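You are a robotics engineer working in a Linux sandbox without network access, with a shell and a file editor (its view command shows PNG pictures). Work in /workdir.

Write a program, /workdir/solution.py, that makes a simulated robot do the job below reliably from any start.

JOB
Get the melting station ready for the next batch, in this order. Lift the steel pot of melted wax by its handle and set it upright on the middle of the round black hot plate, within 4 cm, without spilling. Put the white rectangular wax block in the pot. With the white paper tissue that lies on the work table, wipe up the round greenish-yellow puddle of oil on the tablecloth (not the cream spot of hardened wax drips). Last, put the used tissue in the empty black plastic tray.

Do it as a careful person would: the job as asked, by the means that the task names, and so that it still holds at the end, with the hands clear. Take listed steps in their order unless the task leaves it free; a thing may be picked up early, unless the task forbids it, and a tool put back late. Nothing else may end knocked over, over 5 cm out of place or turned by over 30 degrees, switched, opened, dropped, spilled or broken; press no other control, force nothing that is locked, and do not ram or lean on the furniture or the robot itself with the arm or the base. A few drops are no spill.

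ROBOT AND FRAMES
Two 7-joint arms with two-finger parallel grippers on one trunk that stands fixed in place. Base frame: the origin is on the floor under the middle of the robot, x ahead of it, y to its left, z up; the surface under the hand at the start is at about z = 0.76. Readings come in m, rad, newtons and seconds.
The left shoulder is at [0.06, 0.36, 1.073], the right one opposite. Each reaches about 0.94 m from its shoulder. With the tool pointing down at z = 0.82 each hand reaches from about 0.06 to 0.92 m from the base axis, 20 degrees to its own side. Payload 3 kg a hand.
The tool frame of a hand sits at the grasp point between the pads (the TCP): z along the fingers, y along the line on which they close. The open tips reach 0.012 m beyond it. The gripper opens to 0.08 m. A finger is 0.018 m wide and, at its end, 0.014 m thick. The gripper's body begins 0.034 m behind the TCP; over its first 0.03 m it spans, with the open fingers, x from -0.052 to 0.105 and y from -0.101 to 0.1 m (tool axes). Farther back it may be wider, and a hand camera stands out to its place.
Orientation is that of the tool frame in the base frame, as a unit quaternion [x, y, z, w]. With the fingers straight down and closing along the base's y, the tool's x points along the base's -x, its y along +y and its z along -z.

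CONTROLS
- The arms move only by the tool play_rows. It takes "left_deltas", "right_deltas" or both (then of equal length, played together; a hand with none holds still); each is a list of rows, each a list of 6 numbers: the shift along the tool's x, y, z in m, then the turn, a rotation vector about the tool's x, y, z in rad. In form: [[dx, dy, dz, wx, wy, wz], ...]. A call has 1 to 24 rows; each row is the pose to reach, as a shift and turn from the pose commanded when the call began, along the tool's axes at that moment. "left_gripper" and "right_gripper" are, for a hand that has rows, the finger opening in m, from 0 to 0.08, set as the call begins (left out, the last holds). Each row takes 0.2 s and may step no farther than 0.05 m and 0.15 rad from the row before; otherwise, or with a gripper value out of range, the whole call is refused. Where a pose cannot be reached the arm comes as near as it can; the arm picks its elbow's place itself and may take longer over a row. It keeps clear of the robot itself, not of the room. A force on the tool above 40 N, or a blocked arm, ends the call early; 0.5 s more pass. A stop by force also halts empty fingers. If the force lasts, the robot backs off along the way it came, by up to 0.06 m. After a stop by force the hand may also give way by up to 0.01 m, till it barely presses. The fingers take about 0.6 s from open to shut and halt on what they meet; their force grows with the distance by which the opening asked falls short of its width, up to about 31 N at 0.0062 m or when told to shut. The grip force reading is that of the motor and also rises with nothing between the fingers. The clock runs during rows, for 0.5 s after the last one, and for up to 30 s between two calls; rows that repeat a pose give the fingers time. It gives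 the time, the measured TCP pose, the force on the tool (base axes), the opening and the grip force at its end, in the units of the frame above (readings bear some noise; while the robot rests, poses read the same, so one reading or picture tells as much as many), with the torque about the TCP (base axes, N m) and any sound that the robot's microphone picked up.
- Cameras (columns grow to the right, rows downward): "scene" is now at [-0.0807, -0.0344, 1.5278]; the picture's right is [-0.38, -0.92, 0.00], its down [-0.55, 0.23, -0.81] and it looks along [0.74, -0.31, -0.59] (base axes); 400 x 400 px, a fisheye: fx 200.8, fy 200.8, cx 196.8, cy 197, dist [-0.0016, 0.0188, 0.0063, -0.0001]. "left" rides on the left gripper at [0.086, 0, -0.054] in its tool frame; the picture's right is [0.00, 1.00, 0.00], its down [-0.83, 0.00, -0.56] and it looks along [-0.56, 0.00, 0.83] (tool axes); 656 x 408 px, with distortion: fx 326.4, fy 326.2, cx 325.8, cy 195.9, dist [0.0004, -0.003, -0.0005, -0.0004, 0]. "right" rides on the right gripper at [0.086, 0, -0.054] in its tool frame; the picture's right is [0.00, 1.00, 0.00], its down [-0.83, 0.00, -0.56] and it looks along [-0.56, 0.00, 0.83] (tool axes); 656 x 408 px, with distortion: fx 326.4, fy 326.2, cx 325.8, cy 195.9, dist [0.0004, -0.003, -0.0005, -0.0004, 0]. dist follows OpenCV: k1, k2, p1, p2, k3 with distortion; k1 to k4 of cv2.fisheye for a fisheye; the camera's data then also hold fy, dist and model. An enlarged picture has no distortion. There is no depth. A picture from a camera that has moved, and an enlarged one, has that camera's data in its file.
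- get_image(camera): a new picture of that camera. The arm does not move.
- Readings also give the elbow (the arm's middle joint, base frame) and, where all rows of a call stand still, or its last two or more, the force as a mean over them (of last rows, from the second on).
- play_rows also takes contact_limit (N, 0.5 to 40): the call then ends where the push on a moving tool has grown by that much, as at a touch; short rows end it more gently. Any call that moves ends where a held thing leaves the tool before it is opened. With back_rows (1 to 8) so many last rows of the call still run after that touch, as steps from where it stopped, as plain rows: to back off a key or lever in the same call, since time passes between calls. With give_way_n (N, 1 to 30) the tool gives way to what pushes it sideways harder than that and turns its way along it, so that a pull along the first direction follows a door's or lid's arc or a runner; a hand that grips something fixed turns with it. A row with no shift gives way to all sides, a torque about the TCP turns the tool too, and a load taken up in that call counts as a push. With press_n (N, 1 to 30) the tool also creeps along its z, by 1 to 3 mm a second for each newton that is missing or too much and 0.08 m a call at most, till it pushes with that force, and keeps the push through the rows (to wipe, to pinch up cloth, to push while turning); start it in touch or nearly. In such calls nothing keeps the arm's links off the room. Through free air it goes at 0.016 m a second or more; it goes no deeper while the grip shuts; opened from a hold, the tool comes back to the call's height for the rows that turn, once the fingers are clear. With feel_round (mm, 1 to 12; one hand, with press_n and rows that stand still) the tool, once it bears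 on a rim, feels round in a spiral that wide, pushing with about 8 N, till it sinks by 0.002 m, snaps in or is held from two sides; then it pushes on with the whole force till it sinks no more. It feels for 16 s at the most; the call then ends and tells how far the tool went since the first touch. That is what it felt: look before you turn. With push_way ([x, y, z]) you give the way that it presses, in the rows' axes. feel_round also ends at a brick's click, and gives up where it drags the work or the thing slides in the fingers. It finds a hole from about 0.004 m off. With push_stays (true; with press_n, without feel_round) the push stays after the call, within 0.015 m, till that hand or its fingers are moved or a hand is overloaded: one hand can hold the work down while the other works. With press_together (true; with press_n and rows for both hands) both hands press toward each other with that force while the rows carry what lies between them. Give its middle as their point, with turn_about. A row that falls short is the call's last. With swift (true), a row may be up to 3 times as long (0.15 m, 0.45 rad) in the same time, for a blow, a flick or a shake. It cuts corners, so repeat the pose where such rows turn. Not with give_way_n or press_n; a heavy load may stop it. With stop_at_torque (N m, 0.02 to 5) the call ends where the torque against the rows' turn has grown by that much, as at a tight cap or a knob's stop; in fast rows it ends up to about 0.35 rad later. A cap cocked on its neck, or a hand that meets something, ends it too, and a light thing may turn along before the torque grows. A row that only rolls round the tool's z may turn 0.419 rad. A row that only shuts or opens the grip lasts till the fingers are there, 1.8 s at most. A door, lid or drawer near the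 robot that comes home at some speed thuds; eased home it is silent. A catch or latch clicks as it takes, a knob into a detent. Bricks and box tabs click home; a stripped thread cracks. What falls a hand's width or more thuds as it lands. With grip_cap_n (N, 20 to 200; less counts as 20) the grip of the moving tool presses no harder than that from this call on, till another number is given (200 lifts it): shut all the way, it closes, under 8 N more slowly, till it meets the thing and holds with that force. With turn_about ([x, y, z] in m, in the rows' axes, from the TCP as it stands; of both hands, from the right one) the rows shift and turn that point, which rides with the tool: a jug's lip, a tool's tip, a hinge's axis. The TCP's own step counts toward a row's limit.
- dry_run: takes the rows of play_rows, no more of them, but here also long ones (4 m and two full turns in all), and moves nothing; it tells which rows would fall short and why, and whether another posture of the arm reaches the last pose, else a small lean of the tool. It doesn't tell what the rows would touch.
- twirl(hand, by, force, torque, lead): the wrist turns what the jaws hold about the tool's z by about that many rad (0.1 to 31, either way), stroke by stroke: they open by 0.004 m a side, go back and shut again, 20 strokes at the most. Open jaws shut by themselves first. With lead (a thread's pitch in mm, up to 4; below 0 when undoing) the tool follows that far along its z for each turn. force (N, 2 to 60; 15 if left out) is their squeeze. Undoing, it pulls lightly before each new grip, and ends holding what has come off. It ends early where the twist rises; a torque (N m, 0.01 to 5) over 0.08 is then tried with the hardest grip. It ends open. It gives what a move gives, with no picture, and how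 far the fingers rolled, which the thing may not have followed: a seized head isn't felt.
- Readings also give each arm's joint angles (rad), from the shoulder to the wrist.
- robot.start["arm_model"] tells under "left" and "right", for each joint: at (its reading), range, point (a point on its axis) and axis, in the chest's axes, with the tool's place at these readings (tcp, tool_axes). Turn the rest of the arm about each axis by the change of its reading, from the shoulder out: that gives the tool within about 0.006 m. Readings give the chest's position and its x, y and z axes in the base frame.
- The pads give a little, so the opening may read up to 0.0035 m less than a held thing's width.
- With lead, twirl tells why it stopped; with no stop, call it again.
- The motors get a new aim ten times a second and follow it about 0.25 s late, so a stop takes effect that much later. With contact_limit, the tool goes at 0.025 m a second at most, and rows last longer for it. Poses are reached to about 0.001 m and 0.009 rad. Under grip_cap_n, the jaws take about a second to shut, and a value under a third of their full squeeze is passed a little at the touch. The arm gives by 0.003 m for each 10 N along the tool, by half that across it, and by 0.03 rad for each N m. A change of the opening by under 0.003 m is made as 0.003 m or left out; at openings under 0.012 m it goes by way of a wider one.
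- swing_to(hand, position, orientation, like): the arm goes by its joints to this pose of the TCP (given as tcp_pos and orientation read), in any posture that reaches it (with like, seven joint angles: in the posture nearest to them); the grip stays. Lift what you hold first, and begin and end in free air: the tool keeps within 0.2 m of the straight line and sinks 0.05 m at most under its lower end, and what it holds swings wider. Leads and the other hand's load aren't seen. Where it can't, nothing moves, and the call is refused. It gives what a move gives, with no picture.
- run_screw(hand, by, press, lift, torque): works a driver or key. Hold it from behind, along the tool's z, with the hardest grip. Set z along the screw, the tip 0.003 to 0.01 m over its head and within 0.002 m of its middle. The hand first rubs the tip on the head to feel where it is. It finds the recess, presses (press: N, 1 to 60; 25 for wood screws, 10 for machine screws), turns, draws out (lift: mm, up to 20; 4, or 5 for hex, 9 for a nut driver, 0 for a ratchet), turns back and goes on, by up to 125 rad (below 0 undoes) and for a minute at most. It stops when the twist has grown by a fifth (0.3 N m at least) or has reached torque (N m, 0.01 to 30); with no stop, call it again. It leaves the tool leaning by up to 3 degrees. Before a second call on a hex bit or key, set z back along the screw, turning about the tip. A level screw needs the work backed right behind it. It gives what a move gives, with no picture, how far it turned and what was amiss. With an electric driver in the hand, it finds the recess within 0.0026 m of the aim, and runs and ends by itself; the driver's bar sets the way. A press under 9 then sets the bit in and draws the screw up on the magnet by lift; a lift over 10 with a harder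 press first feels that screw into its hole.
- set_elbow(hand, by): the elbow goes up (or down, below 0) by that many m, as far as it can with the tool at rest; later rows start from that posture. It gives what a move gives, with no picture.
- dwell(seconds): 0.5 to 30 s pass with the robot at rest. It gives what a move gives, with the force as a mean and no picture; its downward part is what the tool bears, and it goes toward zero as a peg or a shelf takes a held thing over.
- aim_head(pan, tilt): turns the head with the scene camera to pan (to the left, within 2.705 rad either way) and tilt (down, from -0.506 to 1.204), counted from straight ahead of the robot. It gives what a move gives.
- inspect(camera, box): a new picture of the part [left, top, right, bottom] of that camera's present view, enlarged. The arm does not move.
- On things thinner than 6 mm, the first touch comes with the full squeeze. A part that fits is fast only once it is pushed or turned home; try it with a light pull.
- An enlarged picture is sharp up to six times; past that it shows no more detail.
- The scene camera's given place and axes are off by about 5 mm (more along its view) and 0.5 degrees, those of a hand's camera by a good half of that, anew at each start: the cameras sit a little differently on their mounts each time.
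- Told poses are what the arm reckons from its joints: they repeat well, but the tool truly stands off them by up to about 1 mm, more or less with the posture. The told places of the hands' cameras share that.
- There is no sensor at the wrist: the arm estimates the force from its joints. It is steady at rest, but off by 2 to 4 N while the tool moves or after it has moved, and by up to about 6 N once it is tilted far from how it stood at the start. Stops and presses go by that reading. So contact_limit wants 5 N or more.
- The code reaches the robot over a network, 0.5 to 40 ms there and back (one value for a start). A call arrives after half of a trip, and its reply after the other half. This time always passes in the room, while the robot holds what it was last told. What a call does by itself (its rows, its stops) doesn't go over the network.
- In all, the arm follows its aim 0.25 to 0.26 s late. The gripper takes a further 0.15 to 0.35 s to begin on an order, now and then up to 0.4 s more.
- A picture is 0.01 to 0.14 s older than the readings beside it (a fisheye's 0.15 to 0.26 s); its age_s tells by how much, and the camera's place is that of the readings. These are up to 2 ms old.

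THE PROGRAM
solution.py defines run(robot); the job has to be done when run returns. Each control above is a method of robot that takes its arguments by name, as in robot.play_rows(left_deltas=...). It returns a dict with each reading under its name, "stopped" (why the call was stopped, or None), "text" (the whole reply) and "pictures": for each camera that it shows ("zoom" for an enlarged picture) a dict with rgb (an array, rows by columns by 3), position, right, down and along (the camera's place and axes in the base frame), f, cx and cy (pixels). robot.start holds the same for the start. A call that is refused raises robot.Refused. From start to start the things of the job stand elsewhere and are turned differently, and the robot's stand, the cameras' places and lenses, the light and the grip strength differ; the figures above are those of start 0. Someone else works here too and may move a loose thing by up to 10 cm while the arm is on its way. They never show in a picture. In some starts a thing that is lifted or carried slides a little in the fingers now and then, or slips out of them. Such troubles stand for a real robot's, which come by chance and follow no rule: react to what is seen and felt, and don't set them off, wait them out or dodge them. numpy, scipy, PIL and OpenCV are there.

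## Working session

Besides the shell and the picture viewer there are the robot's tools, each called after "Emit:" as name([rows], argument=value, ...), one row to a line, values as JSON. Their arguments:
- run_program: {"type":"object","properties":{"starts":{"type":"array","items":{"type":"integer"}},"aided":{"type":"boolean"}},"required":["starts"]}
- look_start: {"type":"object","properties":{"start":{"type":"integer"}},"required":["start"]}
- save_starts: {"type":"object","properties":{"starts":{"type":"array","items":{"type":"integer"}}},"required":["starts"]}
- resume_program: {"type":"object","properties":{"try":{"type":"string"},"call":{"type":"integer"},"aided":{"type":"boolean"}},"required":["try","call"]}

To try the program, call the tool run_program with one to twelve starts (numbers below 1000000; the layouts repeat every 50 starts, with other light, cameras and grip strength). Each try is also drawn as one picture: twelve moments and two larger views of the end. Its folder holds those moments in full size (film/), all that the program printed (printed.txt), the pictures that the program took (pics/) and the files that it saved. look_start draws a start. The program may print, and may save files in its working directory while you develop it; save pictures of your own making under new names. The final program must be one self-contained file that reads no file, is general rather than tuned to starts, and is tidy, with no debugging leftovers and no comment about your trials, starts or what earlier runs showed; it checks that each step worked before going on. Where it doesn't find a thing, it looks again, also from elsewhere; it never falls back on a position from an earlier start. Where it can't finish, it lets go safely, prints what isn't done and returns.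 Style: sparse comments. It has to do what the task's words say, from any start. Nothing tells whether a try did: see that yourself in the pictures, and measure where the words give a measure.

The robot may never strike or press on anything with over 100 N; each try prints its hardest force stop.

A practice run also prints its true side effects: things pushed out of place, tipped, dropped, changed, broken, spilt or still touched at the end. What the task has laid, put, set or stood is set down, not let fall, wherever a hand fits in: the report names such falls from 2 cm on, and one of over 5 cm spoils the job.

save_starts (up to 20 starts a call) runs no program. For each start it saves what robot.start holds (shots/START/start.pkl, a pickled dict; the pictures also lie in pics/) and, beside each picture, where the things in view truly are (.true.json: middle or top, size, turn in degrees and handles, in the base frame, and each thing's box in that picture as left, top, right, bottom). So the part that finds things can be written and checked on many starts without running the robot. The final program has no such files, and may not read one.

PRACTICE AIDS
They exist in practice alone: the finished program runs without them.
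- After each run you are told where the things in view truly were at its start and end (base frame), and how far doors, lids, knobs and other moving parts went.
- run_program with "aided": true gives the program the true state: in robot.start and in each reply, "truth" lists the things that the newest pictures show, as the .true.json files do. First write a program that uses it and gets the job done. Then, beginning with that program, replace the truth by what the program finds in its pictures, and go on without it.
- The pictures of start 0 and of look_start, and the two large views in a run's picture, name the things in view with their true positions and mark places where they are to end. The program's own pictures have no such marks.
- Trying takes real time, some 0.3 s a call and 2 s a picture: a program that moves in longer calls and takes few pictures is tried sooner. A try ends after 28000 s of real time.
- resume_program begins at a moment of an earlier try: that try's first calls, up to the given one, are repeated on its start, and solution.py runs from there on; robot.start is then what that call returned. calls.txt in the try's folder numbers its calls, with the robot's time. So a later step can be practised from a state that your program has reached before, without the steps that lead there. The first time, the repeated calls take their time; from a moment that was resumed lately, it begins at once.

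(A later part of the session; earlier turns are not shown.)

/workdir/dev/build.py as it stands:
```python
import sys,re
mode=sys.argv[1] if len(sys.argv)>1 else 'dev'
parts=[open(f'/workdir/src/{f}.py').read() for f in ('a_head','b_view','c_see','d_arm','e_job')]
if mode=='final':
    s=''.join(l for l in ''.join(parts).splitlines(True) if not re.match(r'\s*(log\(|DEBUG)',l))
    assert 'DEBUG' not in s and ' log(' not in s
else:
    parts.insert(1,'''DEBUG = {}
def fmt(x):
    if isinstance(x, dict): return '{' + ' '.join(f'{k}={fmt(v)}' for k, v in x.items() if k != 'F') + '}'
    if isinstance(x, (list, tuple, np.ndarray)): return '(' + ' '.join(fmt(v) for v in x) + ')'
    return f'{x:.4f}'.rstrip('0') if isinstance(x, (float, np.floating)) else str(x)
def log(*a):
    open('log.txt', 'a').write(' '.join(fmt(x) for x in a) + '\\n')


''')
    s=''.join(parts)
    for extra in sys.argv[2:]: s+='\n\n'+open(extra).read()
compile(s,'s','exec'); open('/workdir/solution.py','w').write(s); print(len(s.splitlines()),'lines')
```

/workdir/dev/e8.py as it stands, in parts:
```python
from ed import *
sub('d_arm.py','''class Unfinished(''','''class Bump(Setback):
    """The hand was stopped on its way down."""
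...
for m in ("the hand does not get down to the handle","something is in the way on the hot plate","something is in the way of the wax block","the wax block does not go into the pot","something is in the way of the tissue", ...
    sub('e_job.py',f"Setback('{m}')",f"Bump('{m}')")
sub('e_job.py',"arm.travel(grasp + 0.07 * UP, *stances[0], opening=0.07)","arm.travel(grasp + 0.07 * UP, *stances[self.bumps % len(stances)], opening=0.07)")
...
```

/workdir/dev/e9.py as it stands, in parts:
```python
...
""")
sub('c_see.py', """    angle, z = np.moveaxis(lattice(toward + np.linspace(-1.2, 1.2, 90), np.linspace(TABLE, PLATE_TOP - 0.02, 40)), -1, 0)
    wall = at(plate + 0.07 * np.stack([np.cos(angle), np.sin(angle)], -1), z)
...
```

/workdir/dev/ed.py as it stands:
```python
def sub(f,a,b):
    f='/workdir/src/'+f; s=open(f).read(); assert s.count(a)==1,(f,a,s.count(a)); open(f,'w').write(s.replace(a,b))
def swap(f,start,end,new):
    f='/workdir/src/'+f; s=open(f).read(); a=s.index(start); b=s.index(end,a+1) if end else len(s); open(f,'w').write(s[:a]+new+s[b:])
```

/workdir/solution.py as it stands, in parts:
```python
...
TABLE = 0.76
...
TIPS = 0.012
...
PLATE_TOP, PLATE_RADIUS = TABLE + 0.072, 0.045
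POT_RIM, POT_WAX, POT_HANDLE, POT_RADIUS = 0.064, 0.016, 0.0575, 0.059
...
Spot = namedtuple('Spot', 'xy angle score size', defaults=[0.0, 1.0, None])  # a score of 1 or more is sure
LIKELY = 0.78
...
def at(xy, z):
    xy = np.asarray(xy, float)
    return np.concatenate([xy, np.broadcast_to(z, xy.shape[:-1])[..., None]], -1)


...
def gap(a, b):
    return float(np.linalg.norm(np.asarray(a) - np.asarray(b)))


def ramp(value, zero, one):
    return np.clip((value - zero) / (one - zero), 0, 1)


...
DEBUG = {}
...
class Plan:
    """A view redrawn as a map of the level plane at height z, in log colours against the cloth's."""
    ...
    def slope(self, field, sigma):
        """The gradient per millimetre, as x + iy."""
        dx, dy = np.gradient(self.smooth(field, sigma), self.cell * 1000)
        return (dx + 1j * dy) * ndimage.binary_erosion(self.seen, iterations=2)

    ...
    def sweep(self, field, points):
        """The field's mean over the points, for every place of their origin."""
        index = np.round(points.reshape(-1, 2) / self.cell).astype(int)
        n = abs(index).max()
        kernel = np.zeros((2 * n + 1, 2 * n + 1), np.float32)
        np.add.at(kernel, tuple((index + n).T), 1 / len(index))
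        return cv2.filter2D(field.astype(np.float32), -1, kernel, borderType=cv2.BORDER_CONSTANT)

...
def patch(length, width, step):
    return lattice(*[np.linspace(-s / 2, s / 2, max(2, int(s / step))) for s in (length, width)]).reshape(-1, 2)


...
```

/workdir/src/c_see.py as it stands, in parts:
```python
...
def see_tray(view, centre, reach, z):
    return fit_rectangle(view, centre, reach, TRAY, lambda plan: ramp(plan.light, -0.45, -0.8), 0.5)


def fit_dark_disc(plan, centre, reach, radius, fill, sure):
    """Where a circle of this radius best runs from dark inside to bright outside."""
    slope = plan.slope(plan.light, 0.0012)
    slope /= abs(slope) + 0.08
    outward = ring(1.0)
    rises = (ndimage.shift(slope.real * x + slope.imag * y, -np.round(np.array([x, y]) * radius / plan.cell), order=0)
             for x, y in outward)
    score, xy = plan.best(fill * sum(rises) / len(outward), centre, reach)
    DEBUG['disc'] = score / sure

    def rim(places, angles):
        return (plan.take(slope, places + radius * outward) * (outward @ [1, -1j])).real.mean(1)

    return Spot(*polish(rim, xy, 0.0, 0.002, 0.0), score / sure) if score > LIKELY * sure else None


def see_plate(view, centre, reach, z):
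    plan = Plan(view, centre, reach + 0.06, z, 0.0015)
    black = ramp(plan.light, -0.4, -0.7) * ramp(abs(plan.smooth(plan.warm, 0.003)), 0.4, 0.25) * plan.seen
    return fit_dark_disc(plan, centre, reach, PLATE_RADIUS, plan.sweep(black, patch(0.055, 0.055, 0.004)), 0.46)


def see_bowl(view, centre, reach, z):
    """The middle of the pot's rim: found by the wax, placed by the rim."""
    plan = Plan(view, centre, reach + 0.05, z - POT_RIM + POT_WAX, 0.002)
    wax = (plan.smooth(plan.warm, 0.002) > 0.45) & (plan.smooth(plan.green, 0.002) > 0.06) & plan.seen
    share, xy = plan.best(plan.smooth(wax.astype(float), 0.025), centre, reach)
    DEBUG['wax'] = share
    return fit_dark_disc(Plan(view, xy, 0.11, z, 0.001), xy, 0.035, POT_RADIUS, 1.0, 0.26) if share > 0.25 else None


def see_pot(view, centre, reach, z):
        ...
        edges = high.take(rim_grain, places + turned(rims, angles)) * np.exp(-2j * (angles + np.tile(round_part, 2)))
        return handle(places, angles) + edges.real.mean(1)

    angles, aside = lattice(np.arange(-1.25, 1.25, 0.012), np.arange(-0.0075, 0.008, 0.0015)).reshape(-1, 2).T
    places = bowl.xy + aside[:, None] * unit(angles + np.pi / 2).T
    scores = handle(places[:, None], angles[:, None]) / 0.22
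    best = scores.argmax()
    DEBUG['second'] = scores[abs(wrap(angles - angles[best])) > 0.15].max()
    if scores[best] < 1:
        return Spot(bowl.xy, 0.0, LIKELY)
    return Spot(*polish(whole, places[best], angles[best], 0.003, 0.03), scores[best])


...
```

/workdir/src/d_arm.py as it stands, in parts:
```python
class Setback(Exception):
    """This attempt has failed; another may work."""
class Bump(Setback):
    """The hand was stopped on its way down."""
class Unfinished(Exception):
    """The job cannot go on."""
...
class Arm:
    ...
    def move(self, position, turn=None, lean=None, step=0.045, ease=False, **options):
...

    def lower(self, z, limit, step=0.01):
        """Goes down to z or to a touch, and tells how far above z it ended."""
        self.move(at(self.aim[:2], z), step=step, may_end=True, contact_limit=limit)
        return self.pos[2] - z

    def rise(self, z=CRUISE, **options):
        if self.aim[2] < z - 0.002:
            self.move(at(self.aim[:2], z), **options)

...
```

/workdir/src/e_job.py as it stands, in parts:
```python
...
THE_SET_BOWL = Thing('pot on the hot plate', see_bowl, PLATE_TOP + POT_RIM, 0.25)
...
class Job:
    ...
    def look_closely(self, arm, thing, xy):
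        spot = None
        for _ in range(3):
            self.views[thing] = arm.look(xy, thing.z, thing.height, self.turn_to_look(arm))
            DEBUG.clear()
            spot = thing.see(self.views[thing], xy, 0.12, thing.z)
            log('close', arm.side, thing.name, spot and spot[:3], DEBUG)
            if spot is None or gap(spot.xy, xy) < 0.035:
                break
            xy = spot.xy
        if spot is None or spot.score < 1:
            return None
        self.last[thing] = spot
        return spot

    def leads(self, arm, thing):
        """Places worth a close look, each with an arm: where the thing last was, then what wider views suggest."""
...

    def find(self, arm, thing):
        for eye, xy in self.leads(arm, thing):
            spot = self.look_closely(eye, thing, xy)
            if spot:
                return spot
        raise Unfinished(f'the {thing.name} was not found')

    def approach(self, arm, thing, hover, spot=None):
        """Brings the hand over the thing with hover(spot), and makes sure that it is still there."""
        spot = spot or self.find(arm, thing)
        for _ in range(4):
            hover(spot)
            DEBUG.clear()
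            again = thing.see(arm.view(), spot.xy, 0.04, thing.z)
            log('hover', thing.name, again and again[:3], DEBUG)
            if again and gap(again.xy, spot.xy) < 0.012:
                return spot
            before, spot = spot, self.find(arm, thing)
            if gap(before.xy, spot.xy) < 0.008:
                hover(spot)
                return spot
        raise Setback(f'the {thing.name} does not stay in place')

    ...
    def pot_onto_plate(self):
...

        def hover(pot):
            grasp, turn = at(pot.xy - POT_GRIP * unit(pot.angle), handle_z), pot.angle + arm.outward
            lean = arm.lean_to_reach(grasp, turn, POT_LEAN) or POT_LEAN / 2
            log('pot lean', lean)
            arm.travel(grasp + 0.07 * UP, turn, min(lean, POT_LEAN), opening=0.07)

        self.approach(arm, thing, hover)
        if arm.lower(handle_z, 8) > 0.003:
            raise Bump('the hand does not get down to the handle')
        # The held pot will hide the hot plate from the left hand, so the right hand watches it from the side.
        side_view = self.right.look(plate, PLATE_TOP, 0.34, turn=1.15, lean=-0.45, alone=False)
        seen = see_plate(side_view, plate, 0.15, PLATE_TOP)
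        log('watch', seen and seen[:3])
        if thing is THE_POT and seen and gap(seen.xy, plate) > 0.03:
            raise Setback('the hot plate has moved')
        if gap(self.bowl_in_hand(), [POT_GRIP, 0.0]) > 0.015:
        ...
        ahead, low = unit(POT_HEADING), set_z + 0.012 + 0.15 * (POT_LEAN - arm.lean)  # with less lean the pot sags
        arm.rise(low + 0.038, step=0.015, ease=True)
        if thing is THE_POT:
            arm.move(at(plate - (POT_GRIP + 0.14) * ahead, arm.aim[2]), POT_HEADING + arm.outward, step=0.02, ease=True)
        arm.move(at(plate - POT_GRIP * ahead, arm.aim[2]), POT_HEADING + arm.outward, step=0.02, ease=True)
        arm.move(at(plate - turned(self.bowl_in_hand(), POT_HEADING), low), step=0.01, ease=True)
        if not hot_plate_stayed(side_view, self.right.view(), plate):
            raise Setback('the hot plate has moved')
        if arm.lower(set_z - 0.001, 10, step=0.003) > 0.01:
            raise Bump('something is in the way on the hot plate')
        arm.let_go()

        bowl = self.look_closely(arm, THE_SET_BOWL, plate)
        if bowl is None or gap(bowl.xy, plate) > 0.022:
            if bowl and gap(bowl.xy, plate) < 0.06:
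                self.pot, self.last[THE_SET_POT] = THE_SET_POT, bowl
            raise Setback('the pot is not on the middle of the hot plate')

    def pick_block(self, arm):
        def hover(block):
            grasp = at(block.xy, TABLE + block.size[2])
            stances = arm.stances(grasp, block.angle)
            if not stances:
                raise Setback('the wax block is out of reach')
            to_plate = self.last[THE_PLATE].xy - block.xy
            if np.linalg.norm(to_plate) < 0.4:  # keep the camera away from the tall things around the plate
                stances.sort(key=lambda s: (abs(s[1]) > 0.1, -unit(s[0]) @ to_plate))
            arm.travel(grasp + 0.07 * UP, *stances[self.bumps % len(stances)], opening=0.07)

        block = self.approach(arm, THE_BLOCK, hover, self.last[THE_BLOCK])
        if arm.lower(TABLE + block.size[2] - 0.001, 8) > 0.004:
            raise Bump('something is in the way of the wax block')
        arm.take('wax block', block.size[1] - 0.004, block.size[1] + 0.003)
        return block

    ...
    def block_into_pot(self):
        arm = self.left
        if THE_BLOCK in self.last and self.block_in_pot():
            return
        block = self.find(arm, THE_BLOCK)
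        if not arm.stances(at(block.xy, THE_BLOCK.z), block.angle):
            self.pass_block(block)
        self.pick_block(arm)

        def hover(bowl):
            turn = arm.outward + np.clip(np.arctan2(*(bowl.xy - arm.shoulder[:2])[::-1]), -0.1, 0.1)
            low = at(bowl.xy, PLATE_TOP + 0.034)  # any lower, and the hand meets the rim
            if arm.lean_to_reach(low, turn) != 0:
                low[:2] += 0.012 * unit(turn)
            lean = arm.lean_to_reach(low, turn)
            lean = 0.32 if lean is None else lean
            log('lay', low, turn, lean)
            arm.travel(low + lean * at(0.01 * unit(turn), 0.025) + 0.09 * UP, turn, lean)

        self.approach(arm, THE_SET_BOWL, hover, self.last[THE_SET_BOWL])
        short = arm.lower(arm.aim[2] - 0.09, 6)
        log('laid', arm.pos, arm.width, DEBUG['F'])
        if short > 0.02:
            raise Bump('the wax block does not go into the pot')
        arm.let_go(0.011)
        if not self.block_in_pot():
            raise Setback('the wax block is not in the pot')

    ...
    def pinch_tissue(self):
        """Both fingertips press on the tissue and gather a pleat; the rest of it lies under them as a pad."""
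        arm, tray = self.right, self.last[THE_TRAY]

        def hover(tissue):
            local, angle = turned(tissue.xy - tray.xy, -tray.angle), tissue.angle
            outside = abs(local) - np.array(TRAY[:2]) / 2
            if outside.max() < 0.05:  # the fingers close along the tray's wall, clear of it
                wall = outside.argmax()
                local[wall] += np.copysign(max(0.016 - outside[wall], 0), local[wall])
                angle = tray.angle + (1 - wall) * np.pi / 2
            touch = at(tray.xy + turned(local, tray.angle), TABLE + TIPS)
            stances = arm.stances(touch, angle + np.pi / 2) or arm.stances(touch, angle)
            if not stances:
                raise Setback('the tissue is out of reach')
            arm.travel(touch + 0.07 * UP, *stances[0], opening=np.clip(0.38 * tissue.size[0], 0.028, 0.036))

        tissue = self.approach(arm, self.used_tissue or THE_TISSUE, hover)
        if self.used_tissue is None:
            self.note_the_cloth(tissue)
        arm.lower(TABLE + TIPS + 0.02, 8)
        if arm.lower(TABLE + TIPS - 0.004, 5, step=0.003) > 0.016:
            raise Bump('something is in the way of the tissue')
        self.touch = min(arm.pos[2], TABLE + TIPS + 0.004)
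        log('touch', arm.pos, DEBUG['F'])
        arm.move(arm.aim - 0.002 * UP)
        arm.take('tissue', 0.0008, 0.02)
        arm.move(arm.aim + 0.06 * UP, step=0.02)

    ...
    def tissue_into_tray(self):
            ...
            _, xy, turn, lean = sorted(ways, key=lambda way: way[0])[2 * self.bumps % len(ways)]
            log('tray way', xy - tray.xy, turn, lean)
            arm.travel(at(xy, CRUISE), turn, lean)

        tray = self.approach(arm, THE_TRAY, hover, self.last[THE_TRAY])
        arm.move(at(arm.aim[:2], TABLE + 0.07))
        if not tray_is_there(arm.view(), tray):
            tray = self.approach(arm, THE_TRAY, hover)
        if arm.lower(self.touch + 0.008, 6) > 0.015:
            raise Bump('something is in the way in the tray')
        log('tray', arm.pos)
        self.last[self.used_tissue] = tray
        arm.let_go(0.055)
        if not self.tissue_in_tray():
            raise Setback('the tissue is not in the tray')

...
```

```bash
cd /workdir/dev; cat > e10.py <<'E'
from ed import *
sub('c_see.py','ramp(plan.light, -0.45, -0.8), 0.5)','ramp(plan.light, -0.3, -0.6), 0.5)')
sub('c_see.py','''def fit_dark_disc(plan, centre, reach, radius, fill, sure):''','''def fit_dark_disc(plan, centre, reach, radius, fill, faint, sure):''')
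sub('c_see.py','''    slope = plan.slope(plan.light, 0.0012)
    slope /= abs(slope) + 0.08
''','''    slope = plan.slope(plan.light, 1.2 * plan.cell)
    slope /= abs(slope) + faint
''')
sub('c_see.py','''    return fit_dark_disc(plan, centre, reach, PLATE_RADIUS, plan.sweep(black, patch(0.055, 0.055, 0.004)), 0.46)
''','''    fill = plan.sweep(black, patch(0.055, 0.055, 0.004))
    return fit_dark_disc(plan, centre, reach, PLATE_RADIUS, fill, faint=0.025, sure=0.62)
''')
sub('c_see.py','''    return fit_dark_disc(Plan(view, xy, 0.11, z, 0.001), xy, 0.035, POT_RADIUS, 1.0, 0.26) if share > 0.25 else None
''','''    if share < 0.25:
        return None
    return fit_dark_disc(Plan(view, xy, 0.11, z, 0.001), xy, 0.035, POT_RADIUS, 1.0, faint=0.08, sure=0.26)
''')
sub('c_see.py','''    if scores[best] < 1:
        return Spot(bowl.xy, 0.0, LIKELY)
''','''    if scores[best] < LIKELY:
        return Spot(bowl.xy, 0.0, scores[best])
''')
swap('d_arm.py','    def lower(','    def rise(','''    def lower(self, z, limit, leeway=0.01, step=0.01):
        """Goes down to z or to a touch, and tells whether that was near z. A first touch may be the reading's error."""
        for _ in range(2):
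            self.move(at(self.aim[:2], z), step=step, may_end=True, contact_limit=limit)
            if self.pos[2] - z < leeway:
                return True
        return False

''')
sub('e_job.py','if arm.lower(handle_z, 8) > 0.003:','if not arm.lower(handle_z, 8, leeway=0.003):')
sub('e_job.py','if arm.lower(set_z - 0.001, 10, step=0.003) > 0.01:','if not arm.lower(set_z - 0.001, 10, step=0.003):')
sub('e_job.py','if arm.lower(TABLE + block.size[2] - 0.001, 8) > 0.004:','if not arm.lower(TABLE + block.size[2] - 0.001, 8, leeway=0.004):')
sub('e_job.py','''        short = arm.lower(arm.aim[2] - 0.09, 6)
        log('laid', arm.pos, arm.width, DEBUG['F'])
        if short > 0.02:
            raise Bump('the wax block does not go into the pot')
''','''        if not arm.lower(arm.aim[2] - 0.09, 6, leeway=0.02):
            raise Bump('the wax block does not go into the pot')
        log('laid', arm.pos, arm.width, DEBUG['F'])
''')
sub('e_job.py','if arm.lower(TABLE + TIPS - 0.004, 5, step=0.003) > 0.016:','if not arm.lower(TABLE + TIPS - 0.004, 5, leeway=0.016, step=0.003):')
sub('e_job.py','if arm.lower(self.touch + 0.008, 6) > 0.015:','if not arm.lower(self.touch + 0.008, 6, leeway=0.015):')
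sub('e_job.py','''        if spot is None or spot.score < 1:
            return None
        self.last[thing] = spot
        return spot
''','''        return spot
''')
swap('e_job.py','    def find(','    def approach(','''    def find(self, arm, thing):
        """The first sure match; if there is none, the likeliest one, provided that it shows a second time."""
        likely = []
        for eye, xy in self.leads(arm, thing):
            spot = self.look_closely(eye, thing, xy)
            if spot and spot.score >= 1:
                break
            if spot and spot.score >= LIKELY:
                likely.append((spot.score, eye, spot.xy))
        else:
            _, eye, xy = max(likely, key=lambda match: match[0], default=(0, None, None))
            spot = eye and self.look_closely(eye, thing, xy)
            if not spot or spot.score < LIKELY or gap(spot.xy, xy) > 0.01:
                raise Unfinished(f'the {thing.name} was not found')
        self.last[thing] = spot
        return spot

''')
sub('e_job.py','''        self.approach(arm, THE_SET_BOWL, hover, self.last[THE_SET_BOWL])''','''        self.approach(arm, THE_SET_BOWL, hover, self.last[THE_SET_BOWL])''')
sub('e_job.py','''            raise Setback('the pot is not on the middle of the hot plate')
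''','''            raise Setback('the pot is not on the middle of the hot plate')
        self.last[THE_SET_BOWL] = bowl
''')
E
python e10.py; cd ..; python dev/build.py dev; grep -n "lower(\|look_closely\|self.last\[THE_SET" solution.py | cut -c1-150
```

```text
1004 lines
515:    def lower(self, z, limit, leeway=0.01, step=0.01):
551:                    self.lower(position[2], 8)
655:    def look_closely(self, arm, thing, xy):
689:            spot = self.look_closely(eye, thing, xy)
696:            spot = eye and self.look_closely(eye, thing, xy)
742:        if not arm.lower(handle_z, 8, leeway=0.003):
764:        if not arm.lower(set_z - 0.001, 10, step=0.003):
768:        bowl = self.look_closely(arm, THE_SET_BOWL, plate)
771:                self.pot, self.last[THE_SET_POT] = THE_SET_POT, bowl
773:        self.last[THE_SET_BOWL] = bowl
787:        if not arm.lower(TABLE + block.size[2] - 0.001, 8, leeway=0.004):
817:        self.approach(arm, THE_SET_BOWL, hover, self.last[THE_SET_BOWL])
818:        if not arm.lower(arm.aim[2] - 0.09, 6, leeway=0.02):
830:        self.right.lower(place[2] - 0.002, 6)
869:        arm.lower(TABLE + TIPS + 0.02, 8)
870:        if not arm.lower(TABLE + TIPS - 0.004, 5, leeway=0.016, step=0.003):
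961:        if not arm.lower(self.touch + 0.008, 6, leeway=0.015):
```

```bash
cd /workdir; for f in $(grep -l "passed its limit" runs/02[23569]*/log.txt runs/030*/log.txt); do echo $f; grep "close right oil" $f | head -1 | cut -c1-60; grep "^touch\|take tissue" $f | head -2| cut -c1-80; grep -B2 -A3 "ended.*passed its limit" $f | cut -c1-150; done
```

```text
runs/023_start120/log.txt
close right oil puddle ((0.5556 -0.0514) 0. 1.939) {p=((20.5
touch (0.7358 -0.0657 0.7748) (-2.3 -1.4 2.8)
take tissue 0.0022 156.7
touch (0.7358 -0.0657 0.7748) (-2.3 -1.4 2.8)
take tissue 0.0022 156.7
  ended right 165.3 (0.5418 -0.0456 0.774) (0.5053 -0.0257 0.8038) stopped in row 15 (right hand): the force on the tool passed its limit at 40 N (the
SETBACK the right arm did not get there (stopped in row 15 (right hand): the force on the tool passed its limit at 40 N (the readings are from after t
close right tray ((0.5789 -0.3853) 1.2367 1.7458) {w0.085=1.7458}
close right tissue ((0.7504 -0.0566) -3.1245 2.0687) {w0.043=0.6197 size=(0.0656 0.0412)}
--
stroke (0.6 -0.074) (0.5053 -0.0257) 0.0017 306.6
stroke (0.6006 -0.0547) (0.514 -0.0106) 0.0017 312.3
  ended right 313.4 (0.5362 -0.0345 0.7995) (0.5921 -0.0885 0.7934) stopped in row 3 (right hand): the force on the tool passed its limit at 40 N (the
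SETBACK the right arm did not get there (stopped in row 3 (right hand): the force on the tool passed its limit at 40 N (the readings are from after th
  ended right 335.5 (0.5952 -0.065 0.7746) (0.5938 -0.0664 0.7724) stopped in row 4 (right hand): the force on the tool changed by as much as was aske
close right tray ((0.5789 -0.3856) 1.2367 1.7475) {w0.085=1.7475}
--
touch (0.5898 -0.0705 0.7746) (-0.7 -1.3 0.6)
take tissue 0.0024 405.1
  ended right 406.1 (0.5883 -0.0715 0.7879) (0.5898 -0.0705 0.8326) stopped in row 3 (right hand): the force on the tool passed its limit at 40 N (the
SETBACK the right arm did not get there (stopped in row 3 (right hand): the force on the tool passed its limit at 40 N (the readings are from after th
  ended right 416.8 (0.5902 -0.071 0.7746) (0.5898 -0.0705 0.7726) stopped in row 4 (right hand): the force on the tool changed by as much as was aske
Traceback (most recent call last):
runs/023_start121/log.txt
close right oil puddle ((0.5492 -0.1532) 0. 1.9262) {p=((20.
touch (0.7293 -0.1677 0.7748) (0.9 1.1 -0.3)
take tissue 0.0019 165.5
take tissue 0.0022 209.8
stroke (0.5932 -0.1756) (0.499 -0.1276) 0.0022 219.9
  ended right 223.6 (0.5606 -0.1417 0.7747) (0.5078 -0.113 0.8035) stopped in row 10 (right hand): the force on the tool passed its limit at 40 N (the
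SETBACK the right arm did not get there (stopped in row 10 (right hand): the force on the tool passed its limit at 40 N (the readings are from after t
  ended right 236.5 (0.6573 -0.1619 0.7744) (0.6574 -0.1626 0.7725) stopped in row 4 (right hand): the force on the tool changed by as much as was ask
close right tray ((0.4513 -0.4496) 0.8382 1.5373) {w0.085=1.5373}
runs/025_start127/log.txt
close left wax block ((0.7194 0.1528) 0.7131 1.3265) {w0.036=1.3265}
hover wax block ((0.7213 0.1517) 0.7131 1.2109) {w0.036=1.2109}
  ended left 125.3 (0.7194 0.1528 0.8273) (0.7194 0.1528 0.777) stopped in row 3 (left hand): the force on the tool passed its limit at 40 N (the read
SETBACK something is in the way of the wax block
close left pot on the hot plate ((0.8758 0.2518) 0. 2.4022) {wax=0.8402 disc=2.4022}
block in pot False {wax=0.8402 disc=2.4022 pale=0}
runs/026_start154/log.txt
close right oil puddle ((0.4508 -0.0974) 0. 1.911) {p=((24.8
touch (0.6335 -0.1132 0.7743) (0. 0.6 1.8)
take tissue 0.0021 116.1
stroke (0.497 -0.1323) (0.3889 -0.0772) 0.0021 133.2
stroke (0.5044 -0.1004) (0.4139 -0.0542) 0.0021 139.
  ended right 146.2 (0.3856 -0.0903 0.7868) (0.3859 -0.0911 0.8058) stopped in row 23 (right hand): the force on the tool passed its limit at 40 N (th
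SETBACK the right arm did not get there (stopped in row 23 (right hand): the force on the tool passed its limit at 40 N (the readings are from after t
stroke (0.5026 -0.117) (0.3981 -0.0637) 0.0021 155.7
stroke (0.497 -0.1323) (0.3889 -0.0772) 0.0021 162.1
runs/026_start157/log.txt
close right oil puddle ((0.4461 -0.1506) 0. 1.9651) {p=((21.
touch (0.6258 -0.164 0.774) (3.1 -0.4 0.6)
take tissue 0.0029 143.
touch (0.6258 -0.164 0.774) (3.1 -0.4 0.6)
take tissue 0.0029 143.
  ended right 151.6 (0.4369 -0.1456 0.7756) (0.3952 -0.1243 0.8055) stopped in row 15 (right hand): the force on the tool passed its limit at 40 N (th
SETBACK the right arm did not get there (stopped in row 15 (right hand): the force on the tool passed its limit at 40 N (the readings are from after t
stroke (0.4907 -0.1729) (0.3952 -0.1243) 0.0026 160.1
stroke (0.4913 -0.1535) (0.4043 -0.1092) 0.0026 165.7
runs/030_start167/log.txt
close right oil puddle ((0.5521 -0.1007) 0. 1.9685) {p=((20.
touch (0.7303 -0.1142 0.7745) (-2. 0.1 1.7)
take tissue 0.0021 146.5
take tissue 0.0021 146.5
stroke (0.5962 -0.1228) (0.502 -0.0748) 0.0021 158.8
  ended right 164.1 (0.524 -0.0664 0.7751) (0.5113 -0.0603 0.806) stopped in row 18 (right hand): the force on the tool passed its limit at 40 N (the 
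SETBACK the right arm did not get there (stopped in row 18 (right hand): the force on the tool passed its limit at 40 N (the readings are from after t
stroke (0.5962 -0.1228) (0.502 -0.0748) 0.0021 172.9
stroke (0.5971 -0.104) (0.5113 -0.0603) 0.0021 178.5
```

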